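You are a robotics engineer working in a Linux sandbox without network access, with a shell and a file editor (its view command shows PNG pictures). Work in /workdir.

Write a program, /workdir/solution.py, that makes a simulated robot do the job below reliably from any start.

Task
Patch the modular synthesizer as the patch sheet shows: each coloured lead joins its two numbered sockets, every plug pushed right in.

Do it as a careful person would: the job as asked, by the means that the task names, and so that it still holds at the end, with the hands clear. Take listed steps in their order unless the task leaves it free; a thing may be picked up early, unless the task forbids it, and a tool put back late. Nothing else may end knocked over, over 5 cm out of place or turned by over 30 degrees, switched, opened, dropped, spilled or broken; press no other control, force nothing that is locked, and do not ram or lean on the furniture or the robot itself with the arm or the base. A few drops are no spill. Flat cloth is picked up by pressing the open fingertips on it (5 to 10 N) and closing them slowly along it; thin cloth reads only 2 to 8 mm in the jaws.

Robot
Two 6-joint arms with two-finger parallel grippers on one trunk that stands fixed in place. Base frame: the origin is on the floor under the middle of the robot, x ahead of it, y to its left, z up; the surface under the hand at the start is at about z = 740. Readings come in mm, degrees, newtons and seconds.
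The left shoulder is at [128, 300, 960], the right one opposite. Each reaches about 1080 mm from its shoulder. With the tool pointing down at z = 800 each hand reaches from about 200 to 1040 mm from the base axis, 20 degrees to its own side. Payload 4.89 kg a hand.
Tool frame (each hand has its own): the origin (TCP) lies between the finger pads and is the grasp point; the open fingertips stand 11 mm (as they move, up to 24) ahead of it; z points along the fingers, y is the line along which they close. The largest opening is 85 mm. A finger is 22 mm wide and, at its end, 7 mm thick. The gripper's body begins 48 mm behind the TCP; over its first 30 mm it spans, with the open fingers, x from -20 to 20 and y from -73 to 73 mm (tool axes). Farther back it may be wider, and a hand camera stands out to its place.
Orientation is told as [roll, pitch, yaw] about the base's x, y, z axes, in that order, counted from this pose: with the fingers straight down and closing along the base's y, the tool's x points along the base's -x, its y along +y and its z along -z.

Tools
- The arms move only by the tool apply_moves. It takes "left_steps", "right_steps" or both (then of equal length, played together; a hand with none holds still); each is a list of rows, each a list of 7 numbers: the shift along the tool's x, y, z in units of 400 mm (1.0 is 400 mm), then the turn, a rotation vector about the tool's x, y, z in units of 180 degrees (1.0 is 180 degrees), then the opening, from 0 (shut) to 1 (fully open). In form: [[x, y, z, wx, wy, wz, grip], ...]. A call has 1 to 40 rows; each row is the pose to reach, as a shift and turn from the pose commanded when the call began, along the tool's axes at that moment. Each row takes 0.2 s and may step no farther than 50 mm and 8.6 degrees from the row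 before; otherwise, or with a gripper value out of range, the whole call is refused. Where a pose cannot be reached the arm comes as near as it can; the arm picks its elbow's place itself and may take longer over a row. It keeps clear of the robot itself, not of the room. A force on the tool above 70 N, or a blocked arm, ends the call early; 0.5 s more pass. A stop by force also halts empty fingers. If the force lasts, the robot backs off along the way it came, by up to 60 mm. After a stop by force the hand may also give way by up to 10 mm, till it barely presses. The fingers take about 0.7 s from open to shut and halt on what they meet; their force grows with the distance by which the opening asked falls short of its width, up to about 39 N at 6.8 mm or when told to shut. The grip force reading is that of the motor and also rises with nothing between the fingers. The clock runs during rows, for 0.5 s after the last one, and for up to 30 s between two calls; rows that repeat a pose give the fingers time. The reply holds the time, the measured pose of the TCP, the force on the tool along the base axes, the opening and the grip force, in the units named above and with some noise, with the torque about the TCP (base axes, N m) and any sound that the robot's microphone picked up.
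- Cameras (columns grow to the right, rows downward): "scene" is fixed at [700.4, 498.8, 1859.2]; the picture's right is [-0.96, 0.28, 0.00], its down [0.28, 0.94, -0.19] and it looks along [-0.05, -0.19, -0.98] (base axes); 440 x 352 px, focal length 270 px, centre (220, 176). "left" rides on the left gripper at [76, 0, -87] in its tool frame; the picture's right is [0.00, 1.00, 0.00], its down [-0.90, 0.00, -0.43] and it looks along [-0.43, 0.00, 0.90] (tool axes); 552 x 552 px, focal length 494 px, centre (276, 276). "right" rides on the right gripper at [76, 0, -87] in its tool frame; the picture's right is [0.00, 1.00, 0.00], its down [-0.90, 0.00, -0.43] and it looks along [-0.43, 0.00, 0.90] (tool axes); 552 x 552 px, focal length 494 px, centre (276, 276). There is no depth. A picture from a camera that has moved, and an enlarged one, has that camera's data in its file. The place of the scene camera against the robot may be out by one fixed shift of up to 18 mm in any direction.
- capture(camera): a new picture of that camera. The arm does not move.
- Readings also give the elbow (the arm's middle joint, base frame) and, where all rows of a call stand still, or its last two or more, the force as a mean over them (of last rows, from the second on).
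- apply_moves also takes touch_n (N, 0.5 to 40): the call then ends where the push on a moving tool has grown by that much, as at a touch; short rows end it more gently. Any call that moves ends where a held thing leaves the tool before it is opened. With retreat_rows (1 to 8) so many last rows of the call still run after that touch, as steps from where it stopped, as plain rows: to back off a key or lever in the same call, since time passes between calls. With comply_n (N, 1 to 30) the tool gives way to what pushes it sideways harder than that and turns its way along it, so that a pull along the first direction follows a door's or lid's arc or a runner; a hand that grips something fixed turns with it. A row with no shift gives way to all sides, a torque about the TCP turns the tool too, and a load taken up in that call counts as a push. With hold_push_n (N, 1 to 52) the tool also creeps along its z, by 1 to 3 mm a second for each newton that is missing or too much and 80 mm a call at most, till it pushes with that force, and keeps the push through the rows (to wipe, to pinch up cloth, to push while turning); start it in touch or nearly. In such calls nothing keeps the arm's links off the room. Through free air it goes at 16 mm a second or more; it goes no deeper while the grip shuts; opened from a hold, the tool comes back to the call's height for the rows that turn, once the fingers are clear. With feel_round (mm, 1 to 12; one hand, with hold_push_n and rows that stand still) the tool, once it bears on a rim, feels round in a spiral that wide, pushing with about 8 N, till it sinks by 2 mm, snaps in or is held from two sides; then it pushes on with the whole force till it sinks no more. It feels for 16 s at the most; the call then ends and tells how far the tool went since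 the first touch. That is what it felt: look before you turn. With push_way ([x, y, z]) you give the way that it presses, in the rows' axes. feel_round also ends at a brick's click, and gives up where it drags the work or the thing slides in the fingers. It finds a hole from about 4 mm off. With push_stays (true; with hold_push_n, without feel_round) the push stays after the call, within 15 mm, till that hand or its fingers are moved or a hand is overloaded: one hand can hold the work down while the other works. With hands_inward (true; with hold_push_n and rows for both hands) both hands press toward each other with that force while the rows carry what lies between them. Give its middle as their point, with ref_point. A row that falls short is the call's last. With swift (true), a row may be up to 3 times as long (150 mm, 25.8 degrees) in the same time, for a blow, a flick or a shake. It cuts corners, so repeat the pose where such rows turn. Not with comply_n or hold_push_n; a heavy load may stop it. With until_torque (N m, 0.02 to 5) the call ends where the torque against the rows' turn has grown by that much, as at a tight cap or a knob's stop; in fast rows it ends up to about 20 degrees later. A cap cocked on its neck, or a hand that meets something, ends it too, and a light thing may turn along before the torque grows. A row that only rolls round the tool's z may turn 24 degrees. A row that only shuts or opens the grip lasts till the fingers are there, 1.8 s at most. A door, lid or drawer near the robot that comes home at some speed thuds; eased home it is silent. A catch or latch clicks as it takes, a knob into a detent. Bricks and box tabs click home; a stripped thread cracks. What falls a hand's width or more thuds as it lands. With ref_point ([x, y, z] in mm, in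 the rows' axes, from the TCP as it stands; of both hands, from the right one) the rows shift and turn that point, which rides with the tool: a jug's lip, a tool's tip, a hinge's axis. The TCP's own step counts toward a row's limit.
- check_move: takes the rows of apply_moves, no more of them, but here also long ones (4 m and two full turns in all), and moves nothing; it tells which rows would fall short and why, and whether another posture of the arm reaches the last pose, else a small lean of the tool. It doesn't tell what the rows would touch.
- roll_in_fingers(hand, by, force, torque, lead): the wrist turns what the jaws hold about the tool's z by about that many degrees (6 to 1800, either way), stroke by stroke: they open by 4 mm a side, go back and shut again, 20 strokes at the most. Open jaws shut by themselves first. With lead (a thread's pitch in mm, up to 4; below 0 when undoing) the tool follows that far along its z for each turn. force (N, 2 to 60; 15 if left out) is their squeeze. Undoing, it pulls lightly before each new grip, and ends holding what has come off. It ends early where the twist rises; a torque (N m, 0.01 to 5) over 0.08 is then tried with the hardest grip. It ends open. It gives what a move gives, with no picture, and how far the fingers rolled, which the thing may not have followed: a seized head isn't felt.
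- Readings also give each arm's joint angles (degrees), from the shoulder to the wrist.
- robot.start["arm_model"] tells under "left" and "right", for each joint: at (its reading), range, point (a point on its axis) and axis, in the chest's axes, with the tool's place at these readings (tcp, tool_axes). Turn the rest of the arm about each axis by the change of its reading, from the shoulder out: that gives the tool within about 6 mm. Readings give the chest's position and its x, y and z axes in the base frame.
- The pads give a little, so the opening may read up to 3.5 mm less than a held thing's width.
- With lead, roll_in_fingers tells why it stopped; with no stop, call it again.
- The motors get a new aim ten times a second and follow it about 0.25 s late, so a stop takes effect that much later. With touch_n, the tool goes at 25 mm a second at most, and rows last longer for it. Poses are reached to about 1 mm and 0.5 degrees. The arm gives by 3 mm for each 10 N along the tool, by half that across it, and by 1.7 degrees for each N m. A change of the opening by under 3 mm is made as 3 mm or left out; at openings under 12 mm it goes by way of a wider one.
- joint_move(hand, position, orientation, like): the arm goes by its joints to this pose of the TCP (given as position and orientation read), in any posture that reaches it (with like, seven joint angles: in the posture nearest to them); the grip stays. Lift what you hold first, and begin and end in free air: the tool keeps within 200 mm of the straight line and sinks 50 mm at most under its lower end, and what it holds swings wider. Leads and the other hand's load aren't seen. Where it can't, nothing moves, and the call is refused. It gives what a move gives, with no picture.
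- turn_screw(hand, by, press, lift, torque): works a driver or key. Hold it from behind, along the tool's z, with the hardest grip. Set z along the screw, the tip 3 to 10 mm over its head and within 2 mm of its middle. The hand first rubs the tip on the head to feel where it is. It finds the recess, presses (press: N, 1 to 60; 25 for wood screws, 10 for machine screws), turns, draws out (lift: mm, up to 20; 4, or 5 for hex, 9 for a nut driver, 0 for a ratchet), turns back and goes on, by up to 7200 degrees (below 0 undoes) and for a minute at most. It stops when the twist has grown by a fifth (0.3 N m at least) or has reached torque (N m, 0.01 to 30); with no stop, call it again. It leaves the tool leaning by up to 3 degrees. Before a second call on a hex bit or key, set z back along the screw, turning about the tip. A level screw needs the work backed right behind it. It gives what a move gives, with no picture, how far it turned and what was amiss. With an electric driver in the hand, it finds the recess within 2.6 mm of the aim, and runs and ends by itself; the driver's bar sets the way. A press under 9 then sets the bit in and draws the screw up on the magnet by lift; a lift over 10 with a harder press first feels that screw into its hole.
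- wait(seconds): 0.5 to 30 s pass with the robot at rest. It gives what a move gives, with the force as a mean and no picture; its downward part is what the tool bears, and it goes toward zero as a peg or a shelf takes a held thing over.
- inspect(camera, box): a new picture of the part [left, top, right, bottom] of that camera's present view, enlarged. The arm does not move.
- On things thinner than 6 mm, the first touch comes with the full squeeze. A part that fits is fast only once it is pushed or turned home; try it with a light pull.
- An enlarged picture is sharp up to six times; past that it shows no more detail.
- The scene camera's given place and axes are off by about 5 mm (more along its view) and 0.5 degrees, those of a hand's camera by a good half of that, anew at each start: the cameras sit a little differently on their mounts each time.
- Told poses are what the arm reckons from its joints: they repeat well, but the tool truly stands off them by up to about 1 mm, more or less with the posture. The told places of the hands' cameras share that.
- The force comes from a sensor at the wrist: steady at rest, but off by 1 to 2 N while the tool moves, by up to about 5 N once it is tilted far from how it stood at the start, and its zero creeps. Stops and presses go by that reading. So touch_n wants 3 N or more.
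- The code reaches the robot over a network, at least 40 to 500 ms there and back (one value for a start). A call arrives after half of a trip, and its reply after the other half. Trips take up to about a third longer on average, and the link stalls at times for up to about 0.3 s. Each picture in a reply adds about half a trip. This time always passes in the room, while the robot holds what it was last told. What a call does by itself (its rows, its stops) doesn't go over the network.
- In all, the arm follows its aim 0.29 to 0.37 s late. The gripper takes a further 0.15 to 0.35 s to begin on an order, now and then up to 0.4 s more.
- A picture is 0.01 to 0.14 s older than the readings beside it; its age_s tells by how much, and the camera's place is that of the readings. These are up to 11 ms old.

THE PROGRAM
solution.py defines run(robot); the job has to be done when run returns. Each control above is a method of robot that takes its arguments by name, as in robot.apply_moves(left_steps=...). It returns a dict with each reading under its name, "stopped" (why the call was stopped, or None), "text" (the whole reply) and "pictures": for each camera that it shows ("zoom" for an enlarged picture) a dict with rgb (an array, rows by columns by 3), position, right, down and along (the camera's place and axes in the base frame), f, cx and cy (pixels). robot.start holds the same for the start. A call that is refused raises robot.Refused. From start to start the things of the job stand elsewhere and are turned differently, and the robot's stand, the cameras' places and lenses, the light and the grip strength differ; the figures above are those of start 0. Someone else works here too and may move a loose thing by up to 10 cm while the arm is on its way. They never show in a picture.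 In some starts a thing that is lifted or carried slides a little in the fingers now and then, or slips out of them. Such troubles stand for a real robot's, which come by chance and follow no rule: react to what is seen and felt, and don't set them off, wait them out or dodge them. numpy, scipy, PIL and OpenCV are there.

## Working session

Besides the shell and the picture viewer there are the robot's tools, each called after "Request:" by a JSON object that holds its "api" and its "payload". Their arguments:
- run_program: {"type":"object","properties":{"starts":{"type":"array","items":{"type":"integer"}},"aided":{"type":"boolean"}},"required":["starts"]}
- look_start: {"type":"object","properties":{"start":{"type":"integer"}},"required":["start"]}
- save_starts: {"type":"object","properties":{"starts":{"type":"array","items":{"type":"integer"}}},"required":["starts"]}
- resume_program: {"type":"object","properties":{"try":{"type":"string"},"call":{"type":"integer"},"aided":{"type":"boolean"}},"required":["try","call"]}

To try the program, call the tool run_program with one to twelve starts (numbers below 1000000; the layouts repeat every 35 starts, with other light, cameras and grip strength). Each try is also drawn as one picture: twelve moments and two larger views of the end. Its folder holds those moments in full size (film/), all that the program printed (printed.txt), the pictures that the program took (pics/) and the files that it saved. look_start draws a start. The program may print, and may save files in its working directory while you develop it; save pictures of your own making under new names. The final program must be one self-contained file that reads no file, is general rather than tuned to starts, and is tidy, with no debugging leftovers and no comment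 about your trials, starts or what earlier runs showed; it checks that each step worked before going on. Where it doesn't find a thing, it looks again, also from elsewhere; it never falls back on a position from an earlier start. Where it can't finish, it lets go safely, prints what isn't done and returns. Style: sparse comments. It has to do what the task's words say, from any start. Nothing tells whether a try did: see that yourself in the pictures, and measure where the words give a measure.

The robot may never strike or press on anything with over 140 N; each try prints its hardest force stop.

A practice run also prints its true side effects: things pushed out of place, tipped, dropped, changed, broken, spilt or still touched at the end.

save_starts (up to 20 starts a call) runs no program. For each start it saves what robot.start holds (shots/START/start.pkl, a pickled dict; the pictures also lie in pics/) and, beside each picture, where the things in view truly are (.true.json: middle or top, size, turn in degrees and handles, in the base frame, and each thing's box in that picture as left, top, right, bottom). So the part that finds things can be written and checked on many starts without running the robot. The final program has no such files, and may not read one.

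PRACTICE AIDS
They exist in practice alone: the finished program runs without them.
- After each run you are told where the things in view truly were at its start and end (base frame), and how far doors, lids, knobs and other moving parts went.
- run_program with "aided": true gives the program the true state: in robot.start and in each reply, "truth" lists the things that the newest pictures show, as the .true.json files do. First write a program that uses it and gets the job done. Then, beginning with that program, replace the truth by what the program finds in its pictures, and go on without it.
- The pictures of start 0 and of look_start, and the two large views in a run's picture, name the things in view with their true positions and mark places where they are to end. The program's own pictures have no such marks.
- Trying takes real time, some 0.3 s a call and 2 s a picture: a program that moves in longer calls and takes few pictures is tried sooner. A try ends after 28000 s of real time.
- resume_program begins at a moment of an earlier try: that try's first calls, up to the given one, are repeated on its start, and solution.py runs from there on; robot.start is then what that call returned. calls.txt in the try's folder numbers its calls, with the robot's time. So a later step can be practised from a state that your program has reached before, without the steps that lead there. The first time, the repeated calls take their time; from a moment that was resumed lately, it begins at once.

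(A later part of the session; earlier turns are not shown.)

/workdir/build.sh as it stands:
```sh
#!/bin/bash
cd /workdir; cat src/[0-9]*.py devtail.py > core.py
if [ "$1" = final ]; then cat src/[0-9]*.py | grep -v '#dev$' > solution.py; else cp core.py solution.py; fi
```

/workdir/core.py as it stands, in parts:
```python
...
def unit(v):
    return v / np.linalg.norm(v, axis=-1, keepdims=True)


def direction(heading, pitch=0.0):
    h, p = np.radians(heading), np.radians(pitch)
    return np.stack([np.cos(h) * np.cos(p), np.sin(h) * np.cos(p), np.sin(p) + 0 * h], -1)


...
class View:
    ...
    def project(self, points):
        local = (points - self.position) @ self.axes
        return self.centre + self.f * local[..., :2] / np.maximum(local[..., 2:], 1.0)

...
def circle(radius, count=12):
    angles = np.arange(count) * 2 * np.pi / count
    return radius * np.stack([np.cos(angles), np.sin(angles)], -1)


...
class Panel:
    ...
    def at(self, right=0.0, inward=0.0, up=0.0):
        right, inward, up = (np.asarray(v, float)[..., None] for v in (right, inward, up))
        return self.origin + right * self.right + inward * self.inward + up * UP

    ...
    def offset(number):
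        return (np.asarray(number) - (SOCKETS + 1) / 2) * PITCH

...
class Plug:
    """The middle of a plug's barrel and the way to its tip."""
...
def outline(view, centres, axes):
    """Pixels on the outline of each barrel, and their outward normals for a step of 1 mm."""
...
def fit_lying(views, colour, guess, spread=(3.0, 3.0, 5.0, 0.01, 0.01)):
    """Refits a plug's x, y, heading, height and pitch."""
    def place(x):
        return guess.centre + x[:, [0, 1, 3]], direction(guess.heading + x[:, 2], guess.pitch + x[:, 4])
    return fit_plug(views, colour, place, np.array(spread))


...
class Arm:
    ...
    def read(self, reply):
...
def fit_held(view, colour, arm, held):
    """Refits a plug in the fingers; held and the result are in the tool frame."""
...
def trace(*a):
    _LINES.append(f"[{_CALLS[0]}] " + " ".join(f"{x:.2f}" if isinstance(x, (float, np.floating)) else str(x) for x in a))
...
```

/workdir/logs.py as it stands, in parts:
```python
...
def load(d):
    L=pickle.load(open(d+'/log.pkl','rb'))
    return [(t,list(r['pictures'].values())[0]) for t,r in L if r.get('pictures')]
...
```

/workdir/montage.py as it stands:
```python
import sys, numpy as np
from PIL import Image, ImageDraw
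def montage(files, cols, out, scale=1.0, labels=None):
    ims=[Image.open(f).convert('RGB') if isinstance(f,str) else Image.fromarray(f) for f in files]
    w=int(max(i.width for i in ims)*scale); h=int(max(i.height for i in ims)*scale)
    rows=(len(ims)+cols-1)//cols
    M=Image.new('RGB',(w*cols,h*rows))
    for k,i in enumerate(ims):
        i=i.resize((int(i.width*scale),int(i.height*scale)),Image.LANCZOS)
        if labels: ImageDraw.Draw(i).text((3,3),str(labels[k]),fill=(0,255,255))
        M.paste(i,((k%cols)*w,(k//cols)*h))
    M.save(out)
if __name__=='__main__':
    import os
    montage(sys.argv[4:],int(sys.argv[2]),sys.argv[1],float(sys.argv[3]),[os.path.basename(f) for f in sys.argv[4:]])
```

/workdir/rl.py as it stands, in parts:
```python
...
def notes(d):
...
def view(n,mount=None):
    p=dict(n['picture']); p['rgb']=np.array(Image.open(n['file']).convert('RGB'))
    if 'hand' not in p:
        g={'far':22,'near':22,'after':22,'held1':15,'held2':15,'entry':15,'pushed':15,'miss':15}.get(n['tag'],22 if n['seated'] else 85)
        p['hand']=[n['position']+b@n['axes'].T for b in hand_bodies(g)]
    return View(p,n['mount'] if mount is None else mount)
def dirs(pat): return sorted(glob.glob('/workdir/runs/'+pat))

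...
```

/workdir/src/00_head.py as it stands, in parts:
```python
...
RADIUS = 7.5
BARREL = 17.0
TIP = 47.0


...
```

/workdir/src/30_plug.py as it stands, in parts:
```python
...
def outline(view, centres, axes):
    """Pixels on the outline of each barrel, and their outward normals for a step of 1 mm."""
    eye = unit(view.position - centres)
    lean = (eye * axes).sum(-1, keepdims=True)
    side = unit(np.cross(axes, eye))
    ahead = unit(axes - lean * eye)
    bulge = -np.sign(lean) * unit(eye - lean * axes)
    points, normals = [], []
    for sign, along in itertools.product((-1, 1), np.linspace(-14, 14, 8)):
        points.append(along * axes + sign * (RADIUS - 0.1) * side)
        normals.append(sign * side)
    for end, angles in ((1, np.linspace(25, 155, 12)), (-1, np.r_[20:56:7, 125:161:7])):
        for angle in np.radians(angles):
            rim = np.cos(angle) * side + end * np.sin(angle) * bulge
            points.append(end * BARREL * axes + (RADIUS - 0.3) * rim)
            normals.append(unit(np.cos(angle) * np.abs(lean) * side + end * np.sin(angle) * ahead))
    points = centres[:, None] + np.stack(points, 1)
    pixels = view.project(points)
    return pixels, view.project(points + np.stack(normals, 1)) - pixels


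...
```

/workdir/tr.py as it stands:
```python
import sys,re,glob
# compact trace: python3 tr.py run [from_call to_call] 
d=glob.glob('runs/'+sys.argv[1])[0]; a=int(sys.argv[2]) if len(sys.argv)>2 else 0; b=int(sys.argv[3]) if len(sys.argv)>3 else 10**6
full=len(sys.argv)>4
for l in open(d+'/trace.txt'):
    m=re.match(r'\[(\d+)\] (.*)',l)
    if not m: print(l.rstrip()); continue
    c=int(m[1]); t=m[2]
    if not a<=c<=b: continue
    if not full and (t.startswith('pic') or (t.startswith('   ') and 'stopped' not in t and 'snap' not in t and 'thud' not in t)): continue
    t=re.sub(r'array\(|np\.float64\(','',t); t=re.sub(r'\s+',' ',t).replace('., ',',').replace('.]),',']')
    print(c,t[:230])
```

View /workdir/runs/010_start0/film.png

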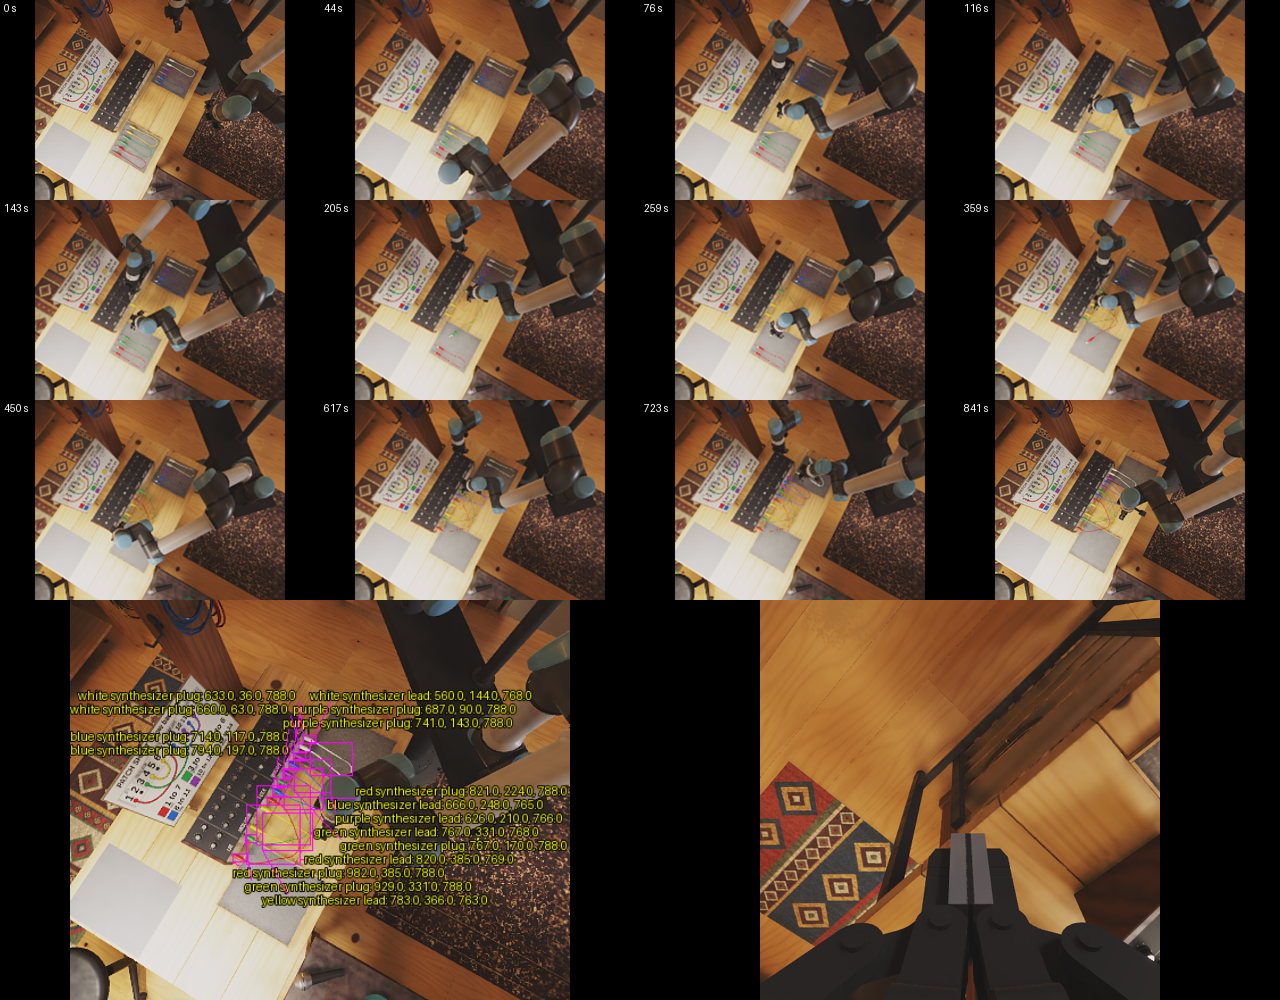

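```bash
cd /workdir && python3 tr.py 010_start2 163 262 full | cut -c1-170 | grep -v " r [0-9]" | head -130
```

```text
163 == blue 8 0
163 grasp (0, 25, 0)
164  l 332.50 [965.1 401.9 880. ] [-45.5 28.1 -0.1] F [4.5 0.3 0.8] gap 22.40 
165  l 335.90 [573.3 179.1 882.4] [-45.4 25. 0.1] F [4.3 0.1 0.9] gap 22.40 
166 pic far
166 plugs blue [([ 228,-118] 0, 0.94), ([ 187,-117] 0, 0.92)]
167  l 338.30 [591.2 161.6 800.4] [-45.4 25. 0. ] F [4.1 0.4 0.6] gap 22.40 
168 pic near
168 lying [ 187.4 -117.2 -33.2] -45.20 -1.26 0.93
169  l 340.00 [591.3 161.5 790. ] [-45.4 25. 0. ] F [4.1 0.1 1.4] gap 22.40 
170  l 342.90 [591.4 161.6 772. ] [-44.9 25. 0. ] F [3.7 0.2 2.1] gap 22.40 
170 short -0.37
171  l 345.20 [591.3 161.6 772.2] [-44.9 25. 0. ] F [ 3.6 -0.2 2. ] gap 14.80 
172  l 346.70 [591.3 161.9 812.5] [-44.9 25. 0. ] F [ 3.9 -0.1 0.1] gap 14.80 
173 pic held1
173 held [ 0.5 -0. 21.1] [-41.7 -0. 41.9] -> [-0.2 -0.2 22.9] [-42.3 -0. 43.6] 0.90
174  l 350.40 [730.7 260.1 880.9] [-45.2 26.4 0. ] F [ 3.9 -0.3 1. ] gap 14.80 
175 pic check
175 held [-0.2 -0.2 22.9] [-42.3 -0. 43.6] -> [ 0.5 -0.3 20.9] [-41.5 -0.1 42. ] 0.88
175 track [0.4 0.1 0.1] 0.84
175 brace 149.00 22 30
178 braced [-0.6 -0.6 0.6] [-3.9 -4.3 40. ]
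179  l 363.10 [731.2 259.1 805.7] [-45.2 26.4 0. ] F [ 3.9 -0.2 0.9] gap 14.80 
180 pic held2
180 held [ 0.5 -0.3 20.9] [-41.5 -0.1 42. ] -> [ 1.7 -0.2 19.3] [-40. -0. 40.9] 0.91
180 hole [-0.3 -0. 0.1]
181  l 365.00 [751.1 240.5 803.9] [-45.3 27.3 0.1] F [4. 0.5 0.8] gap 14.80 
182  l 366.50 [756.9 232.9 804. ] [-45.2 27.3 0.2] F [4.1 0.2 0.7] gap 14.80 
183  l 370.30 [766.9 224.3 804.1] [-45. 27.3 -0.2] F [3.8 1.7 1.2] gap 14.80 stopped in row 15 (left hand): the force on the tool changed by as much as was asked; the com
184  l 371.80 [767.1 224. 804.3] [-45. 27.2 -0.2] F [3.4 1.6 1.4] gap 14.80 stopped in row 4 (left hand): the force on the tool changed by as much as was asked; the comma
184 tip [-0.3 8.6 0. ]
185 pic miss
186  l 373.60 [756.9 234.6 803.7] [-45. 27.4 -0.2] F [ 4.4 -0.2 0.4] gap 14.80 
187  l 375.10 [731.7 257.9 803.9] [-45. 27.4 -0.2] F [ 4.2 -0.5 0.5] gap 14.80 
188 pic held2
188 held [ 1.7 -0.2 19.3] [-40. -0. 40.9] -> [ 1.6 -0.2 19.8] [-40.2 -0.1 41.5] 0.92
188 hole [-0.4 -0. -0. ]
189  l 377.10 [750.9 239.9 805.1] [-45.6 27.2 0.3] F [3.8 0.1 0.8] gap 14.80 
190  l 378.60 [757.1 234.1 803.9] [-44.9 27.5 -0.1] F [3.9 0.3 0.8] gap 14.80 
191  l 382.90 [767.4 223.8 804.2] [-44.9 27.2 -0.2] F [3.6 2.2 1.1] gap 14.80 stopped in row 17 (left hand): the force on the tool changed by as much as was asked; the co
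192  l 384.70 [767.8 223.5 804.6] [-45. 26.8 -0.2] F [3.2 1.7 1.1] gap 14.80 stopped in row 4 (left hand): the force on the tool changed by as much as was asked; the comm
192 tip [-0.3 9.7 -0.4]
193  l 386.90 [772.2 219.2 806.7] [-44.9 26.4 -0.3] F [-8.8 10.2 7. ] gap 14.80 
194  l 388.60 [772.3 219.2 806.7] [-45. 26.2 -0.4] F [-15.1 13.6 7.2] gap 14.80 
194 tip [ 0. 15.8 0. ] 21.36
195  l 390.30 [773.1 218.3 806.8] [-45. 26. -0.4] F [-18. 16.3 8.1] gap 14.80 
195 tip [ 0. 16.9 0. ] 25.32
196  l 392.00 [774.2 217.5 806.8] [-45. 25.8 -0.5] F [-21.4 19.3 8.5] gap 14.80 
196 tip [ 0. 18.2 0. ] 29.84
197  l 393.70 [774.8 217. 806.9] [-45.1 25.4 -0.5] F [-25.1 21.8 9.3] gap 14.80 
197 tip [ 0. 18.8 0. ] 34.23
198  l 395.40 [774.6 217. 806.8] [-45. 26.1 -0.4] F [-13. 12.1 7.2] gap 14.80 
199  l 398.10 [774.8 216.6 806.7] [-44.9 26.1 -0.3] F [3.8 0.2 0.6] gap 22.40 
200  l 400.00 [770.8 220.4 869.2] [-44.9 27. -0.3] F [4.4 0. 0.5] gap 22.40 
201 pic after
201 track [-0.5 -0. -0. ] 0.93
201 seated 10.75 0.99 False
202  l 402.10 [773.1 218.9 833.1] [-44.9 25.1 0. ] F [ 3.3 -0.1 1.3] gap 22.40 
203  l 405.30 [772.3 218.9 803.8] [-44.9 25.1 0. ] F [4.1 0.3 1.4] gap 22.40 
204  l 407.10 [772.5 218.6 803.8] [-44.9 25.1 0. ] F [4.1 0.1 1.5] gap 14.80 
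205  l 408.40 [772.5 218.6 803.8] [-44.9 25.1 0. ] F [2.9 1.7 1.7] gap 14.80 
206  l 410.10 [773.1 218.5 804.2] [-45.2 24.7 -0.2] F [-6.2 6.7 3.2] gap 14.80 
206 tip [ 0. 19.6 0. ] 11.95
207  l 411.70 [773.2 218.2 804.3] [-45.1 24.3 -0.2] F [-11.6 12.3 3.6] gap 14.80 
207 tip [ 0. 19.8 0. ] 19.73
208  l 413.40 [773.4 217.7 804.3] [-45. 24.1 -0.2] F [-14.1 15.9 4.2] gap 14.80 
208 tip [ 0. 20.2 0. ] 24.04
209  l 415.00 [776.1 215.2 804.6] [-44.9 24.1 -0.1] F [-11.5 14.2 4. ] gap 14.80 
209 tip [ 0. 23.9 0. ] 21.00
210  l 416.70 [777.8 213.3 804.7] [-45. 24.1 -0.2] F [-12.3 14.1 3.8] gap 14.80 
210 tip [ 0. 26.4 0. ] 21.50
211  l 418.40 [779.6 211.9 804.6] [-45. 24. -0.2] F [-12.2 13.7 3.4] gap 14.80 
211 tip [ 0. 28.7 0. ] 21.14
212  l 420.10 [780.7 210.6 804.8] [-44.8 24. -0.1] F [-13.4 16.7 3.4] gap 14.80 snap
212 tip [ 0. 30.4 0. ] 24.11
213  l 421.50 [780.8 210.6 804.9] [-44.9 23.9 -0.2] F [-17. 17.8 4.3] gap 14.80 
213 tip [ 0. 30.4 0. ] 27.44
214  l 423.00 [780.9 210.6 805. ] [-44.9 23.6 -0.3] F [-22.9 22. 5. ] gap 14.80 
214 tip [ 0. 30.4 0. ] 34.58
215  l 424.70 [780.7 210.6 804.9] [-44.8 24.1 -0.1] F [-12. 13.8 4.8] gap 14.80 
216  l 426.60 [784.1 206.4 804. ] [-45.4 25. 0.1] F [ 3.8 -0.1 0.9] gap 22.40 
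217  l 428.50 [776.9 213.9 869.3] [-45.4 25. 0.1] F [ 4.1 -0.2 0.5] gap 22.40 
218 pic after
218 track [0.4 0. 0. ] 0.93
218 seated 0.16 0.98 True
220  l 435.90 [778. 213.8 879.6] [-45.4 24.9 -0. ] F [3.6 0.1 0.5] gap 22.40 
221  l 438.60 [ 511.1 239.1 1016.7] [-44.9 0.2 0. ] F [ 0.7 0.1 -0.3] gap 85.10 
222 pic over
222 plugs blue [([ 223,-110] -47, 0.82)]
222 == blue 11 0
222 grasp (0, 25, 0)
223  l 443.00 [577.6 159. 882.1] [-92.2 24.6 -0.4] F [ 2.9 -0.4 0.8] gap 21.70 
224 pic far
224 plugs blue [([ 223,-110] -46, 0.94)]
225  l 445.30 [578.1 133. 800.8] [-90.3 25.2 0.2] F [2.7 0.3 1.3] gap 21.70 
226 pic near
226 lying [ 222.3 -109.2 -32.9] -90.39 -1.96 0.94
227  l 447.00 [578. 133.2 789.5] [-90.3 25.2 0.2] F [ 3.3 -0.4 1.1] gap 21.70 
228  l 449.90 [578.1 133. 772.8] [-90.3 25. -0.4] F [ 2.8 -0.8 0.9] gap 21.70 
228 short -0.07
229  l 451.80 [578.1 132.9 772.9] [-90.3 24.6 -0.2] F [ 3.2 -0.4 0.6] gap 14.80 
230  l 453.20 [577.8 133.1 812.9] [-90.3 24.6 -0.3] F [ 3.1 -0.7 0. ] gap 14.80 
231 pic held1
231 held [ 0.7 0. 21.3] [-41.3 0. 42.3] -> [ 2.1 -0.1 19.9] [-39.7 0.1 41.4] 0.88
232  l 456.50 [652.5 177.3 880.3] [-45. 27.4 -0.3] F [3.8 0. 0.6] gap 14.80 
233 pic check
233 held [ 2.1 -0.1 19.9] [-39.7 0.1 41.4] -> [ 2.1 0.1 19.6] [-39.8 0.2 41. ] 0.91
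233 track [-0.2 0.3 0. ] 0.86
233 brace 282.00 100 0
236 braced [0.3 0.4 2.7] [-9.8 -3.4 41. ]
237  l 468.20 [652.6 177.7 804.9] [-45.1 27.1 0.2] F [ 4.2 -0.1 0.8] gap 14.80 
238 pic held2
238 held [ 2.1 0.1 19.6] [-39.8 0.2 41. ] -> [ 2.4 -0.3 19.6] [-39.6 -0.2 40.6] 0.93
238 hole [ 0.2 0. -0. ]
239  l 470.10 [670. 158.3 804.2] [-45.2 26.7 -0.1] F [3.8 0. 0.3] gap 14.80 
240  l 471.60 [677.4 151.8 804.6] [-45.2 26.7 -0.1] F [4.1 0.2 0.6] gap 14.80 
241  l 475.50 [687.6 142.8 804.8] [-45.2 26.3 0.4] F [3.2 0.7 1.5] gap 14.80 stopped in row 15 (left hand): the force on the tool changed by as much as was asked; the com
242  l 477.10 [687.7 142.8 804.8] [-45.2 26.4 0. ] F [3.2 1.4 1.6] gap 14.80 stopped in row 4 (left hand): the force on the tool changed by as much as was asked; the comm
242 tip [-0.6 8.8 -0.1]
243 pic miss
244  l 479.00 [677.4 152.6 804.7] [-45.2 26.7 0. ] F [ 4.5 -0.4 0.7] gap 14.80 
245  l 480.50 [652.1 177.1 804.6] [-45.2 26.6 0. ] F [ 4.4 -0.1 0.9] gap 14.80 
246 pic held2
246 held [ 2.4 -0.3 19.6] [-39.6 -0.2 40.6] -> [ 3.1 -0.5 18.5] [-38.7 -0.4 40.1] 0.92
246 hole [ 0.4 0. -0.1]
247  l 482.40 [671.5 158. 803.4] [-44.7 27.4 -0.1] F [3.7 0. 0.5] gap 14.80 
248  l 483.90 [677.9 151.6 804.1] [-45.2 27.5 -0.1] F [4.1 0.4 0.4] gap 14.80 
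249  l 487.30 [686.1 143.6 804.5] [-45.1 27.2 0. ] F [3.1 1.8 1.8] gap 14.80 stopped in row 14 (left hand): the force on the tool changed by as much as was asked; the com
250  l 489.00 [686.4 143.1 804.7] [-45. 27. 0.] F [4.2 0.8 2. ] gap 14.80 stopped in row 4 (left hand): the force on the tool changed by as much as was asked; the command
250 tip [-0.2 6.8 0.5]
```

```bash
cd /workdir && python3 - <<'E'
from rl import *
N=notes('010_start2')
for n in N:
    if n['call'] in (168,180,185):
        print(n['call'],n['tag'],n['file'])
        for t in n['truth']:
            if 'blue' in str(t.get('name')): print(t)
E
python3 tr.py 010_start0 39 53 full | cut -c1-150; python3 tr.py 010_start0 245 260 full | cut -c1-150
```

```text
168 near /workdir/runs/010_start2/pics/200_left.png
{'name': 'blue synthesizer lead', 'centre': [499.0, 227.0, 749.0], 'corners': [[460.0, 293.0, 748.0], [432.0, 267.0, 748.0], [550.0, 145.0, 753.0], [580.0, 174.0, 753.0]], 'top_z': 753.0}
{'name': 'blue synthesizer plug', 'centre': [605.0, 149.0, 753.0], 'size': [15.0, 15.0, 76.0], 'yaw': -135.0, 'tilt': 90, 'foot_top_z': [746.0, 761.0]}
{'name': 'blue synthesizer plug', 'centre': [576.0, 120.0, 753.0], 'size': [15.0, 15.0, 76.0], 'yaw': -135.0, 'tilt': 90, 'foot_top_z': [746.0, 761.0]}
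180 held2 /workdir/runs/010_start2/pics/214_left.png
{'name': 'blue synthesizer lead', 'centre': [604.0, 282.0, 757.0], 'corners': [[547.0, 314.0, 744.0], [579.0, 151.0, 754.0], [720.0, 271.0, 787.0], [585.0, 349.0, 745.0]], 'top_z': 787.0}
{'name': 'blue synthesizer plug', 'centre': [745.0, 246.0, 787.0], 'size': [15.0, 15.0, 76.0], 'yaw': -136.0, 'tilt': 92, 'foot_top_z': [779.0, 796.0]}
{'name': 'blue synthesizer plug', 'centre': [579.0, 115.0, 754.0], 'size': [15.0, 15.0, 76.0], 'yaw': -179.0, 'tilt': 89, 'foot_top_z': [745.0, 762.0]}
185 miss /workdir/runs/010_start2/pics/219_left.png
{'name': 'blue synthesizer lead', 'centre': [632.0, 270.0, 756.0], 'corners': [[582.0, 313.0, 743.0], [578.0, 151.0, 754.0], [756.0, 236.0, 784.0], [628.0, 336.0, 745.0]], 'top_z': 784.0}
{'name': 'blue synthesizer plug', 'centre': [781.0, 210.0, 786.0], 'size': [15.0, 15.0, 76.0], 'yaw': -135.0, 'tilt': 93, 'foot_top_z': [777.0, 796.0]}
{'name': 'blue synthesizer plug', 'centre': [579.0, 115.0, 754.0], 'size': [15.0, 15.0, 76.0], 'yaw': -178.0, 'tilt': 89, 'foot_top_z': [745.0, 763.0]}
39 pic held2
39 held [ 0.8 -0.3 21.5] [-41.6 -0.5 41.9] -> [ 1.5 -0.2 20.8] [-40.6 -0.2 41.7] 0.88
39 hole [ 0.1 0. -0. ]
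40  l 85.00 [805.3 294.6 806.3] [-45.2 26.3 0.2] F [-0.1 0.1 -0.3] gap 14.80 
41  l 86.40 [811. 287.6 806.3] [-44.7 26.5 -0.3] F [-0.6 -0.1 -0.3] gap 14.80 
42  l 90.50 [822.8 276.3 806.6] [-45.2 26.3 -0.2] F [-2.7 2.2 -0.1] gap 14.80 
42 tip [ 0.2 11.6 0.1]
43  l 92.50 [827.9 271. 806.4] [-45.2 26.1 -0.3] F [-7.1 5.7 0.7] gap 14.80 
44  l 94.20 [829.8 269. 806.4] [-45.2 26. -0.2] F [-7.3 5.9 0. ] gap 14.80 
44 tip [ 0. 21.6 0. ] 5.87
45  l 95.90 [831.7 267.7 806.5] [-45.2 26. -0.3] F [-7.5 5.4 0.6] gap 14.80 
45 tip [ 0. 23.9 0. ] 5.66
46  l 97.50 [833. 266.1 806.4] [-45.2 26. -0.3] F [-7.2 5.4 0.8] gap 14.80 
46 tip [ 0. 25.9 0. ] 5.44
47  l 99.20 [835. 263.9 806.5] [-45.1 26. -0.3] F [-6.6 6. 0.2] gap 14.80 snap
47 tip [ 0. 28.9 0. ] 5.44
48  l 100.70 [835.8 263.3 806.6] [-45.2 25.9 -0.3] F [-9.3 6.2 0.4] gap 14.80 
48 tip [ 0. 29.8 0. ] 7.49
49  l 102.10 [835.9 263.2 806.8] [-45.2 25.7 -0.2] F [-12.6 9.3 1. ] gap 14.80 
49 tip [ 0. 29.9 0. ] 12.02
50  l 103.40 [835.8 263.2 806.8] [-45.2 25.8 -0.1] F [-6.6 5.5 0. ] gap 14.80 
51  l 106.10 [835.7 262.9 806.9] [-45.2 25.8 0.1] F [0. 0. 0.1] gap 22.40 
52  l 107.90 [830.2 269.1 871.1] [-45.1 26.2 0. ] F [-0.3 -0.2 -1.1] gap 22.40 
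53 pic after
53 track [ 0.2 -0.1 0.1] 0.94
53 seated -0.07 0.99 True
245 pic held2
245 held [ 1.2 -0. 21.3] [-40.9 -0.1 42.3] -> [ 0.9 0. 21.5] [-41.4 0.1 42. ] 0.95
245 hole [ 0.1 -0. 0.2]
246  l 483.60 [750.7 241.1 807. ] [-45.4 26.1 0.2] F [ 0.3 0. -0.4] gap 14.80 
247  l 485.00 [756.7 234.7 806.8] [-44.9 25.5 -0.2] F [-0.4 0. -0.8] gap 14.80 
248  l 489.30 [768.5 223.1 806.9] [-45.3 25.7 0.2] F [-2.2 3.4 -0.8] gap 14.80 
248 tip [ 0. 11.4 -0.4]
249  l 491.40 [773.7 218.2 807.2] [-45.3 25.3 0. ] F [-8.3 7. -1.1] gap 14.80 
250  l 493.10 [774.6 217.5 807.3] [-45.3 25.1 0. ] F [-11.9 9.4 1.5] gap 14.80 
250 tip [ 0. 19.5 0. ] 11.10
251  l 494.70 [776.4 215.7 807.8] [-45.3 25.2 0. ] F [-10.7 10.1 2.2] gap 14.80 
251 tip [ 0. 22.1 0. ] 10.75
252  l 496.40 [778. 213.9 808. ] [-45.3 25.2 0. ] F [-9.7 9.9 2. ] gap 14.80 
252 tip [ 0. 24.5 0. ] 9.90
253  l 498.10 [779.7 212. 807.8] [-45.3 25.2 0.1] F [-10.3 9.9 1.9] gap 14.80 
253 tip [ 0. 27. 0.] 10.32
254  l 499.80 [781.5 210.1 807.9] [-45.3 25.2 0. ] F [-11.8 9.8 1.9] gap 14.80 snap
254 tip [ 0. 29.6 0. ] 11.31
255  l 501.20 [781.5 210. 808. ] [-45.3 25. 0. ] F [-14.7 13.1 2.3] gap 14.80 
255 tip [ 0. 29.6 0. ] 15.69
256  l 502.70 [781.4 210. 807.9] [-45.3 25.2 0.1] F [-8.8 8.6 1.3] gap 14.80 
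257  l 504.40 [784.1 207.2 807.7] [-45.2 25.9 0. ] F [ 0.5 -0.2 -0.2] gap 22.40 
258  l 506.20 [777.1 214.6 872.9] [-45.2 25.9 0. ] F [-0.5 0.1 -0.6] gap 22.40 
259 pic after
259 track [-0. -0.1 0.1] 0.93
259 seated 0.19 0.98 True
260  r 511.20 [ 426.5 -278.3 1105.5] [ 0. -1.3 -0.5] F [ 0. -0.2 0.1] gap 0.00 
```

```bash
cd /workdir && cat > heldstat.py <<'E'
import sys,re
from rl import *
for d in dirs(sys.argv[1]):
    print(d[-10:])
    tr=open(d+'/trace.txt').read()
    cols={int(m[1]):m[2] for m in re.finditer(r'\[(\d+)\] == (\w+)',tr)}
    held={int(m[1]):m for m in re.finditer(r'\[(\d+)\] held \[(.*?)\] \[(.*?)\] -> \[(.*?)\] \[(.*?)\] (\S+)',tr)}
    line=''
    for n in notes(d):
        if n['call'] in held and n['truth']:
            c=cols[max(k for k in cols if k<=n['call'])]; m=held[n['call']]
            cen,tip=[np.array(m[i].split(),float) for i in (4,5)]
            P=[t for t in n['truth'] if t['name']==c+' synthesizer plug']
            if not P: continue
            t=min(P,key=lambda t:np.linalg.norm(np.array(t['centre'])-n['position']))
            ax=direction(t['yaw']+90,t['tilt']-90)
            a=n['axes'].T@ax; tc=n['axes'].T@(np.array(t['centre'])-9*ax-n['position'])
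            e=unit(tip-cen)
            if n['tag']=='held1':
                print(line); line=f"{n['call']:4d} {c[:3]} "
            if len(line)<150: line+=f"| T {np.degrees(np.arctan2(a[2],-a[0])):.1f} ({tc[0]:.0f},{tc[2]:.0f}) E {np.degrees(np.arctan2(e[2],-e[0])):.1f} ({cen[0]:.0f},{cen[2]:.0f}) {m[6]} "
    print(line)
E
python3 heldstat.py '010_start[24]'
```

```text
010_start2

  34 gre | T 24.8 (-0,22) E 27.2 (1,23) 0.85 | T 24.3 (-0,22) E 26.9 (1,23) 0.91 | T 25.0 (0,22) E 26.8 (0,24) 0.90 
  70 gre | T 30.5 (1,21) E 32.7 (2,22) 0.88 | T 29.8 (1,21) E 31.8 (2,22) 0.91 | T 29.8 (1,22) E 31.9 (2,23) 0.92 
 103 red | T 25.0 (-0,20) E 27.2 (0,22) 0.89 | T 25.1 (0,21) E 24.9 (-1,24) 0.91 | T 25.1 (-2,20) E 24.8 (-2,24) 0.93 
 139 red | T 27.3 (1,20) E 30.0 (1,21) 0.93 | T 28.0 (1,20) E 28.7 (1,22) 0.93 | T 27.8 (1,20) E 28.0 (0,23) 0.94 
 173 blu | T 25.0 (-1,21) E 26.2 (-0,23) 0.90 | T 24.4 (-1,21) E 26.7 (0,21) 0.88 | T 24.4 (-1,21) E 27.4 (2,19) 0.91 | T 24.4 (-1,21) E 27.4 (2,20) 0.92 
 231 blu | T 25.6 (-0,22) E 27.2 (2,20) 0.88 | T 24.4 (-0,21) E 27.1 (2,20) 0.91 | T 24.1 (-1,21) E 26.6 (2,20) 0.93 | T 23.6 (-0,22) E 27.3 (3,18) 0.92 
 300 blu | T 26.6 (-0,21) E 28.3 (2,21) 0.88 | T 27.3 (-1,22) E 29.3 (2,21) 0.91 | T 24.5 (-1,23) E 28.3 (3,20) 0.93 | T 24.4 (-1,23) E 28.6 (3,19) 0.93 
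 370 blu | T 27.0 (-0,23) E 28.6 (2,22) 0.88 | T 27.4 (-1,22) E 30.0 (3,20) 0.88 | T 27.1 (-0,23) E 30.5 (4,19) 0.93 | T 26.7 (-1,23) E 31.4 (4,19) 0.93 
 440 blu | T 26.9 (-1,22) E 29.3 (2,20) 0.89 | T 27.2 (-1,22) E 30.2 (2,19) 0.92 | T 27.3 (-1,23) E 29.9 (2,19) 0.93 | T 26.7 (-2,23) E 30.0 (2,19) 0.93 
 488 pur | T 25.0 (-1,22) E 26.2 (-0,23) 0.83 | T 24.4 (-2,22) E 26.7 (-0,23) 0.89 | T 24.9 (-1,22) E 25.9 (0,23) 0.91 
 522 pur | T 24.8 (0,21) E 26.0 (0,23) 0.81 | T 24.9 (-0,21) E 25.6 (0,23) 0.89 | T 24.6 (1,21) E 26.0 (1,23) 0.90 
 554 whi | T 25.2 (-1,22) E 51.9 (-10,24) 0.69 | T 25.7 (-0,23) E 51.4 (-18,34) 0.77 | T 24.7 (-0,23) E 52.1 (-20,37) 0.73 
 602 whi | T 24.9 (2,27) E 54.1 (-11,17) 0.66 
 619 whi | T 25.1 (0,25) E 54.6 (-6,12) 0.64 
010_start4

 125 gre | T 25.1 (1,20) E 27.1 (1,21) 0.88 | T 25.0 (0,20) E 26.9 (1,21) 0.90 | T 24.2 (1,20) E 27.8 (2,20) 0.91 
 159 gre | T 26.1 (1,20) E 26.7 (0,23) 0.91 | T 23.9 (1,19) E 24.9 (2,22) 0.90 | T 23.9 (1,19) E 25.3 (2,20) 0.89 
 192 red | T 24.8 (0,20) E 27.5 (2,20) 0.90 | T 24.4 (-0,21) E 26.8 (1,20) 0.93 | T 24.0 (-0,21) E 26.7 (1,20) 0.93 
 247 red | T 24.6 (0,20) E 27.1 (1,21) 0.95 | T 24.3 (-0,20) E 26.7 (2,20) 0.91 | T 24.6 (-0,21) E 27.3 (3,19) 0.91 
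 279 blu | T 24.9 (-0,22) E 28.0 (2,21) 0.90 | T 25.1 (-0,23) E 28.3 (3,19) 0.92 | T 25.1 (1,23) E 27.9 (4,20) 0.93 | T 23.9 (-0,23) E 28.7 (4,19) 0.94 
 349 blu | T 26.0 (-0,21) E 27.5 (2,21) 0.86 | T 25.4 (-0,21) E 28.7 (3,19) 0.90 | T 25.8 (0,21) E 29.3 (4,18) 0.93 | T 26.2 (0,22) E 30.3 (4,17) 0.94 
 421 blu | T 25.7 (2,26) E 26.8 (3,26) 0.89 | T 25.9 (2,26) E 27.7 (4,25) 0.93 | T 25.7 (2,26) E 28.0 (4,24) 0.95 
 459 blu | T 25.8 (-0,23) E 26.9 (2,21) 0.86 | T 26.1 (-1,23) E 28.4 (2,20) 0.91 | T 26.4 (-2,23) E 29.4 (3,19) 0.92 | T 25.3 (-1,23) E 29.8 (3,18) 0.93 
 529 blu | T 28.3 (-0,21) E 30.3 (3,19) 0.85 | T 27.5 (0,21) E 30.4 (3,18) 0.91 | T 27.5 (-0,21) E 31.4 (4,17) 0.92 | T 27.5 (-0,21) E 31.9 (4,17) 0.93 
 577 pur | T 25.3 (-0,22) E 25.9 (1,22) 0.83 | T 24.8 (-0,21) E 26.1 (1,21) 0.87 | T 25.2 (0,22) E 26.4 (2,21) 0.89 
 631 pur | T 24.9 (1,21) E 26.7 (1,21) 0.78 | T 24.8 (1,20) E 26.7 (2,20) 0.87 | T 24.5 (0,20) E 26.0 (2,20) 0.88 
 663 whi | T 24.9 (1,20) E 53.8 (9,19) 0.59 
 678 whi | T 25.1 (-1,21) E 55.5 (11,15) 0.69 
 693 whi | T 22.9 (1,20) E 49.2 (8,19) 0.71 | T 20.0 (0,21) E 52.7 (10,18) 0.78 
 710 whi | T 21.8 (-1,21) E 57.1 (8,23) 0.88 
 725 whi | T 20.9 (-0,21) E 57.2 (7,24) 0.85 
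 740 whi | T 19.7 (-0,21) E 54.3 (10,21) 0.95 
 755 whi | T 13.7 (-0,20) E 51.3 (9,21) 0.90 | T 14.3 (0,22) E 53.1 (9,22) 0.81 
 772 whi | T 11.2 (-0,21) E 51.7 (8,23) 0.93 | T 11.7 (-1,22) E 49.5 (8,23) 0.84 | T 11.7 (-1,22) E 52.6 (9,22) 0.71 
 808 whi | T 11.1 (0,22) E 45.6 (6,26) 0.92 | T 11.4 (0,22) E 51.9 (9,22) 0.77 | T 10.7 (0,24) E 55.3 (12,21) 0.72 
```

```bash
cd /workdir && python3 - <<'E'
from rl import *
from montage import montage
ims=[];lab=[]
for d,calls in (('010_start2',(34,103,173,180,554,488)),('010_start4',(279,663,678,693,710,192))):
    for n in notes(d):
        if n['call'] in calls:
            v=view(n); ims.append(v.rgb[130:430,176:376].copy()); lab.append(f"{d[-1]} {n['call']} {n['tag']}")
montage(ims,6,'view/a.png',1.4,lab)
E
```

```text
(no output)
```

View /workdir/view/a.png

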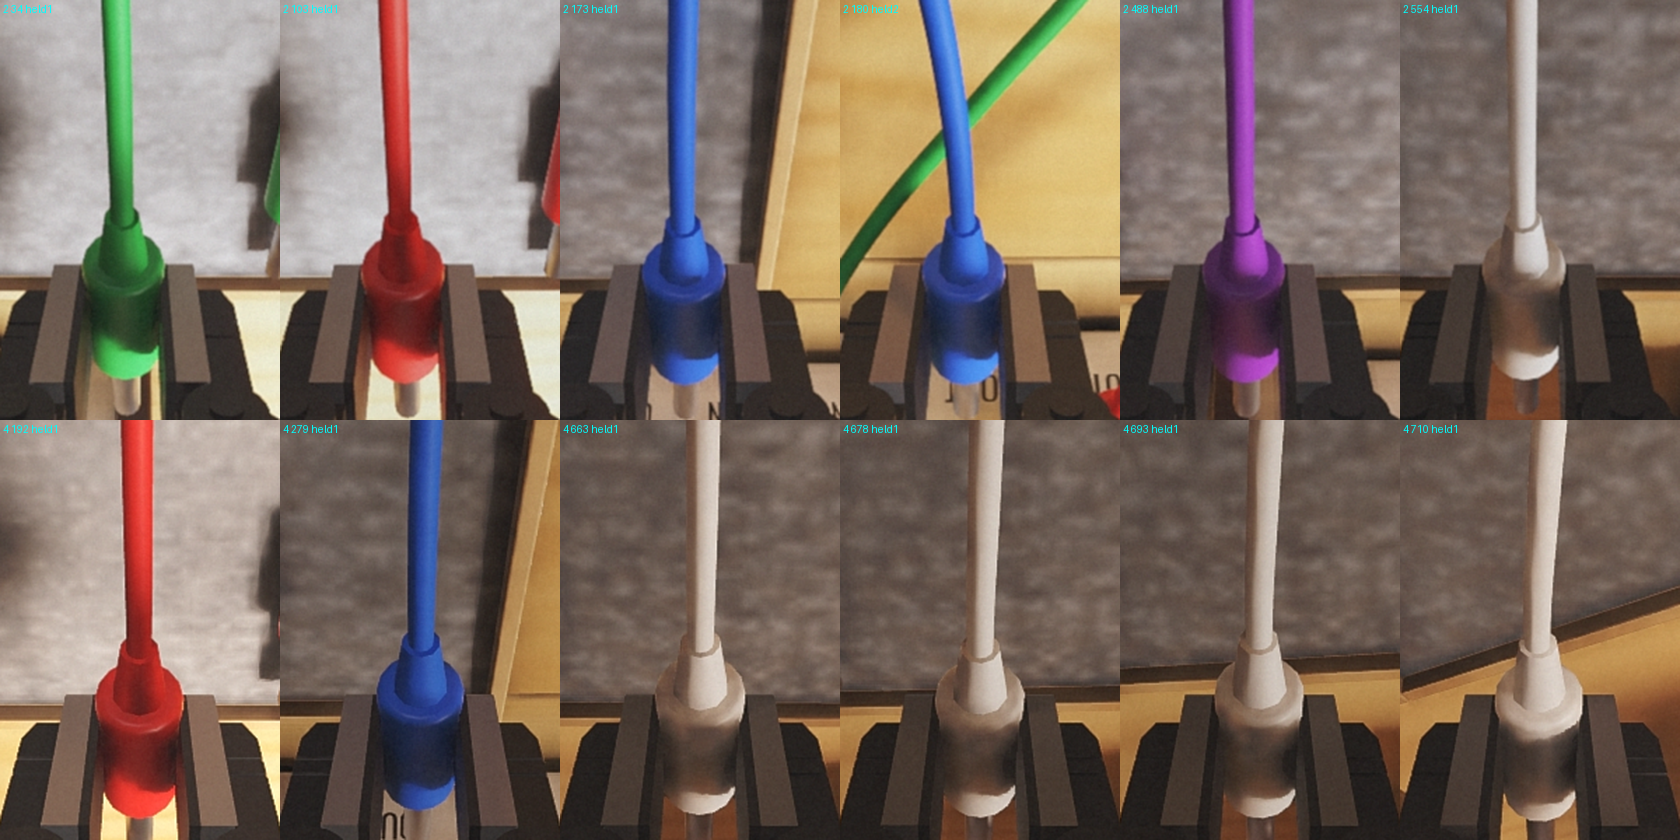

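```bash
cd /workdir && python3 - <<'E'
from rl import *
from montage import montage
import re
ims=[];lab=[]
def crop(v,c,ax,pts,h=75,S=5):
    p=v.project(c); x0,y0=(p-h).astype(int)
    im=cv2.resize(v.rgb[y0:y0+2*h,x0+25:x0+2*h-25],None,fx=S,fy=S,interpolation=cv2.INTER_CUBIC).copy()
    for q in pts: cv2.circle(im,tuple(np.round((q-[x0+25,y0])*S).astype(int)),2,(0,255,255),-1)
    return im
for d,calls in (('010_start0',(25,27,53)),):
    for n in notes(d):
        if n['call'] in calls:
            v=view(n); P=n['panel']
            if n['tag']=='after': c=P.at(P.offset(6),-17,0); ax=P.inward
            else:
                f=fit_lying([v],'yellow',Plug(np.r_[P.at(-197.8,-88.1)[:2],753.5],direction(-45.1))); c,ax=f.centre,f.axis
            px,_=outline(v,c[None],ax[None])
            pts=list(px[0])+[v.project(c+s*ax) for s in (-29,47)]
            ims.append(crop(v,c+5*ax,ax,pts,110,4)); lab.append(f"{n['call']} {n['tag']}")
montage(ims,3,'view/a.png',0.8,lab)
E
```

```text
(no output)
```

View /workdir/view/a.png

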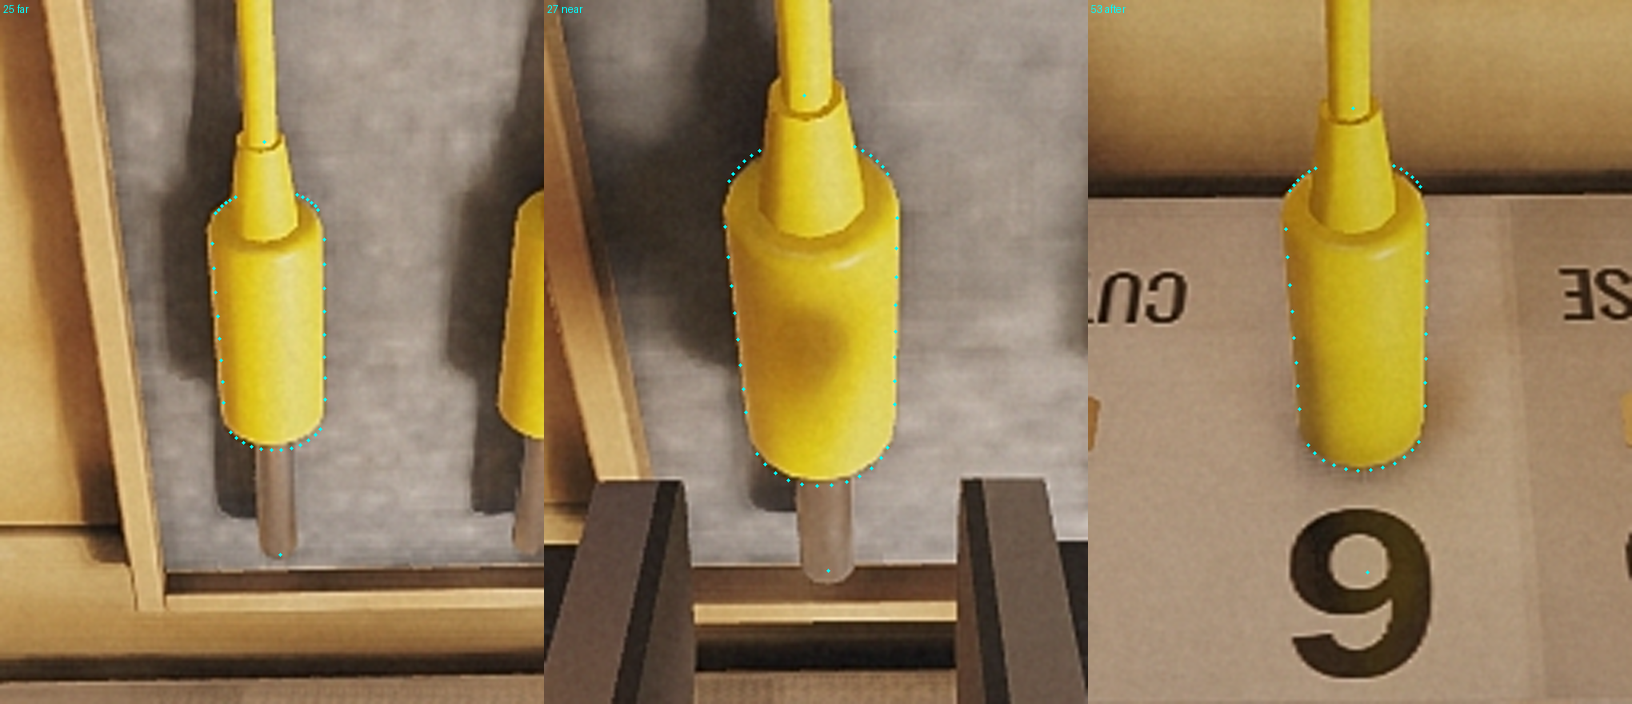

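```bash
cd /workdir && python3 - <<'E'
import pickle,glob,numpy as np
for f in sorted(glob.glob('runs/00[4-8]*/log.pkl'))[:3]:
    L=pickle.load(open(f,'rb')); print(f,len(L))
    for t,r in L[:400]:
        if 'left_ft_torque' in r and not r.get('pictures'): print('  ',r['left_wrist_force'],r['left_ft_torque'],r['left_orientation']) if np.random.rand()<0.12 else None
E
head -c 1500 runs/010_start2/calls.txt; sed -n 183,186p runs/010_start2/calls.txt | cut -c1-400
```

```text
runs/005_start0/log.pkl 33
runs/006_start0/log.pkl 31
runs/007_start0/log.pkl 48
   [-2.1, 3.7, 0.7] [0.01, -0.03, 0.01] [0.0, -30.0, -44.8]
   [-8.1, 8.3, 1.6] [0.06, 0.07, -0.04] [-0.1, -29.7, -44.8]
1 2.4 s apply_moves
2 5.0 s apply_moves
3 5.3 s capture
4 7.1 s apply_moves
5 7.3 s capture
6 9.7 s apply_moves
7 10.0 s capture
8 12.4 s apply_moves
9 12.6 s capture
10 15.6 s apply_moves
11 15.8 s capture
12 19.2 s apply_moves
13 19.5 s capture
14 22.1 s apply_moves
15 22.4 s capture
16 24.9 s apply_moves
17 25.2 s capture
18 28.0 s apply_moves
19 28.2 s capture
20 39.6 s apply_moves
21 39.9 s capture
22 42.9 s apply_moves
23 43.2 s capture
24 47.7 s apply_moves
25 48.0 s capture
26 59.6 s apply_moves
27 59.8 s capture
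28 61.9 s apply_moves
29 62.2 s capture
30 63.7 s apply_moves
31 66.5 s apply_moves
32 68.6 s apply_moves
33 70.1 s apply_moves
34 70.4 s capture
35 75.7 s apply_moves
36 76.0 s capture
37 80.4 s apply_moves
38 82.0 s apply_moves
39 85.0 s apply_moves
40 87.8 s apply_moves
41 88.0 s capture
42 89.7 s apply_moves
43 91.2 s apply_moves
44 95.4 s apply_moves
45 97.5 s apply_moves
46 99.2 s apply_moves
47 100.9 s apply_moves
48 102.6 s apply_moves
49 104.3 s apply_moves
50 106.0 s apply_moves
51 107.5 s apply_moves
52 109.0 s apply_moves
53 110.4 s apply_moves
54 111.9 s apply_moves
55 113.7 s apply_moves
56 115.5 s apply_moves
57 115.8 s capture
58 120.2 s apply_moves
59 122.4 s apply_moves
60 125.6 s apply_moves
61 125.9 s capture
62 130.4 s apply_moves
63 130.7 s capture
64 132.7 s apply_moves
65 132.9 s capture
66 134.4 s apply_moves
67 137.2 s apply_moves
68 139.3 s apply_moves
69 140.8 s apply_moves
70 141.0 s capture
71 144.8 s apply_moves
72 145.1 s captu183 370.3 s apply_moves
184 371.8 s apply_moves
185 372.1 s capture
186 373.6 s apply_moves
```

```bash
cd /workdir && python3 - <<'E'
import re
s=open('src/30_plug.py').read()
old=s[s.index("    points, normals = [], []\n"):s.index("    points = centres[:, None] + np.stack(points, 1)")]
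new='''    points, normals = [], []
    for sign, along in itertools.product((-1, 1), np.linspace(-14, 14, 8)):
        normals.append(sign * side)
        points.append(along * axes + RADIUS * normals[-1])
    for end, angles in ((1, np.linspace(25, 155, 12)), (-1, np.r_[20:56:7, 125:161:7])):
        for angle in np.radians(angles):
            rim = np.cos(angle) * side + end * np.sin(angle) * bulge
            normals.append(unit(np.cos(angle) * np.abs(lean) * side + end * np.sin(angle) * ahead))
            points.append(end * (BARREL - ROUNDING) * axes + (RADIUS - ROUNDING) * rim + ROUNDING * normals[-1])
'''
s=s.replace(old,new); open('src/30_plug.py','w').write(s)
s=open('src/00_head.py').read().replace("BARREL = 17.0\n","BARREL = 17.0\nROUNDING = 1.5\n"); open('src/00_head.py','w').write(s)
E
./build.sh; nproc
cat > mkset.py <<'E'
# data set of held / lying pictures with truth
import sys,re,pickle
from rl import *
out=[]
for d in dirs(sys.argv[1]):
    tr=open(d+'/trace.txt').read()
    cols={int(m[1]):m[2] for m in re.finditer(r'\[(\d+)\] == (\w+)',tr)}
    far=None
    for n in notes(d):
        if n['tag'] in('far','near','held1','check','held2') and n['truth'] and any(k<=n['call'] for k in cols):
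            c=cols[max(k for k in cols if k<=n['call'])]
            P=[t for t in n['truth'] if t['name']==c+' synthesizer plug']
            if not P: continue
            t=min(P,key=lambda t:np.linalg.norm(np.array(t['centre'])-n['position']-n['axes'][:,2]*22))
            ax=direction(t['yaw']+90,t['tilt']-90)
            n['colour']=c; n['true']=(np.array(t['centre'])-9*ax,ax); n['truth']=None
            if n['tag']=='far': far=n
            else:
                n['far']=far; out.append(n)
pickle.dump(out,open(sys.argv[2],'wb')); print(len(out))
E
python3 mkset.py '010*' set10.pkl
cat > t_fit.py <<'E'
import sys,pickle,core
from rl import *
from multiprocessing import Pool
S=pickle.load(open('set10.pkl','rb'))
class A: pass
def one(a):
    n,rho=a; core.ROUNDING=rho
    v=view(n); c,ax=n['true']
    if n['tag']=='near':
        p=fit_lying([view(n['far']),v],n['colour'],Plug(c,ax),(2.5,2.5,2,4,3))
        return p.pitch-Plug(c,ax).pitch,p.centre[2]-c[2],p.score
    R=n['axes']; arm=A(); arm.position,arm.axes=n['position'],R
    h=Plug(R.T@(c-n['position'])*[1,0,1],R.T@ax*[1,0,1])
    f=fit_held(v,n['colour'],arm,h)
    sl=lambda p:np.degrees(np.arctan2(p.axis[2],-p.axis[0]))
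    return sl(f)-sl(h),(f.centre-h.centre)@unit(np.array([-75,0,108.])),f.score
if __name__=='__main__':
  with Pool() as pool:
    for rho in map(float,sys.argv[1:]):
      for tags in (('near',),('held1','held2')):
        line=f'{rho} {tags[0]:6s}'
        for col in ('red','yellow','green','blue','purple','white'):
            sub=[n for n in S if n['tag'] in tags and n['colour']==col]; sub=sub[::max(1,len(sub)//12)]
            r=np.array(pool.map(one,[(n,rho) for n in sub]))
            line+=f" | {col[:3]} {np.median(r[:,0]):.1f}±{r[:,0].std():.1f} d{np.median(r[:,1]):.1f}±{r[:,1].std():.1f} {r[:,2].min():.2f}"
        print(line)
E
time python3 t_fit.py 1.0 1.5 2.0 2.5
```

```text
2
305Traceback (most recent call last):
  File "/workdir/t_fit.py", line 25, in <module>
    line+=f" | {col[:3]} {np.median(r[:,0]):.1f}±{r[:,0].std():.1f} d{np.median(r[:,1]):.1f}±{r[:,1].std():.1f} {r[:,2].min():.2f}"
                                    ~^^^^^
IndexError: too many indices for array: array is 1-dimensional, but 2 were indexed

real	0m0.651s
user	0m1.022s
sys	0m0.109s
```

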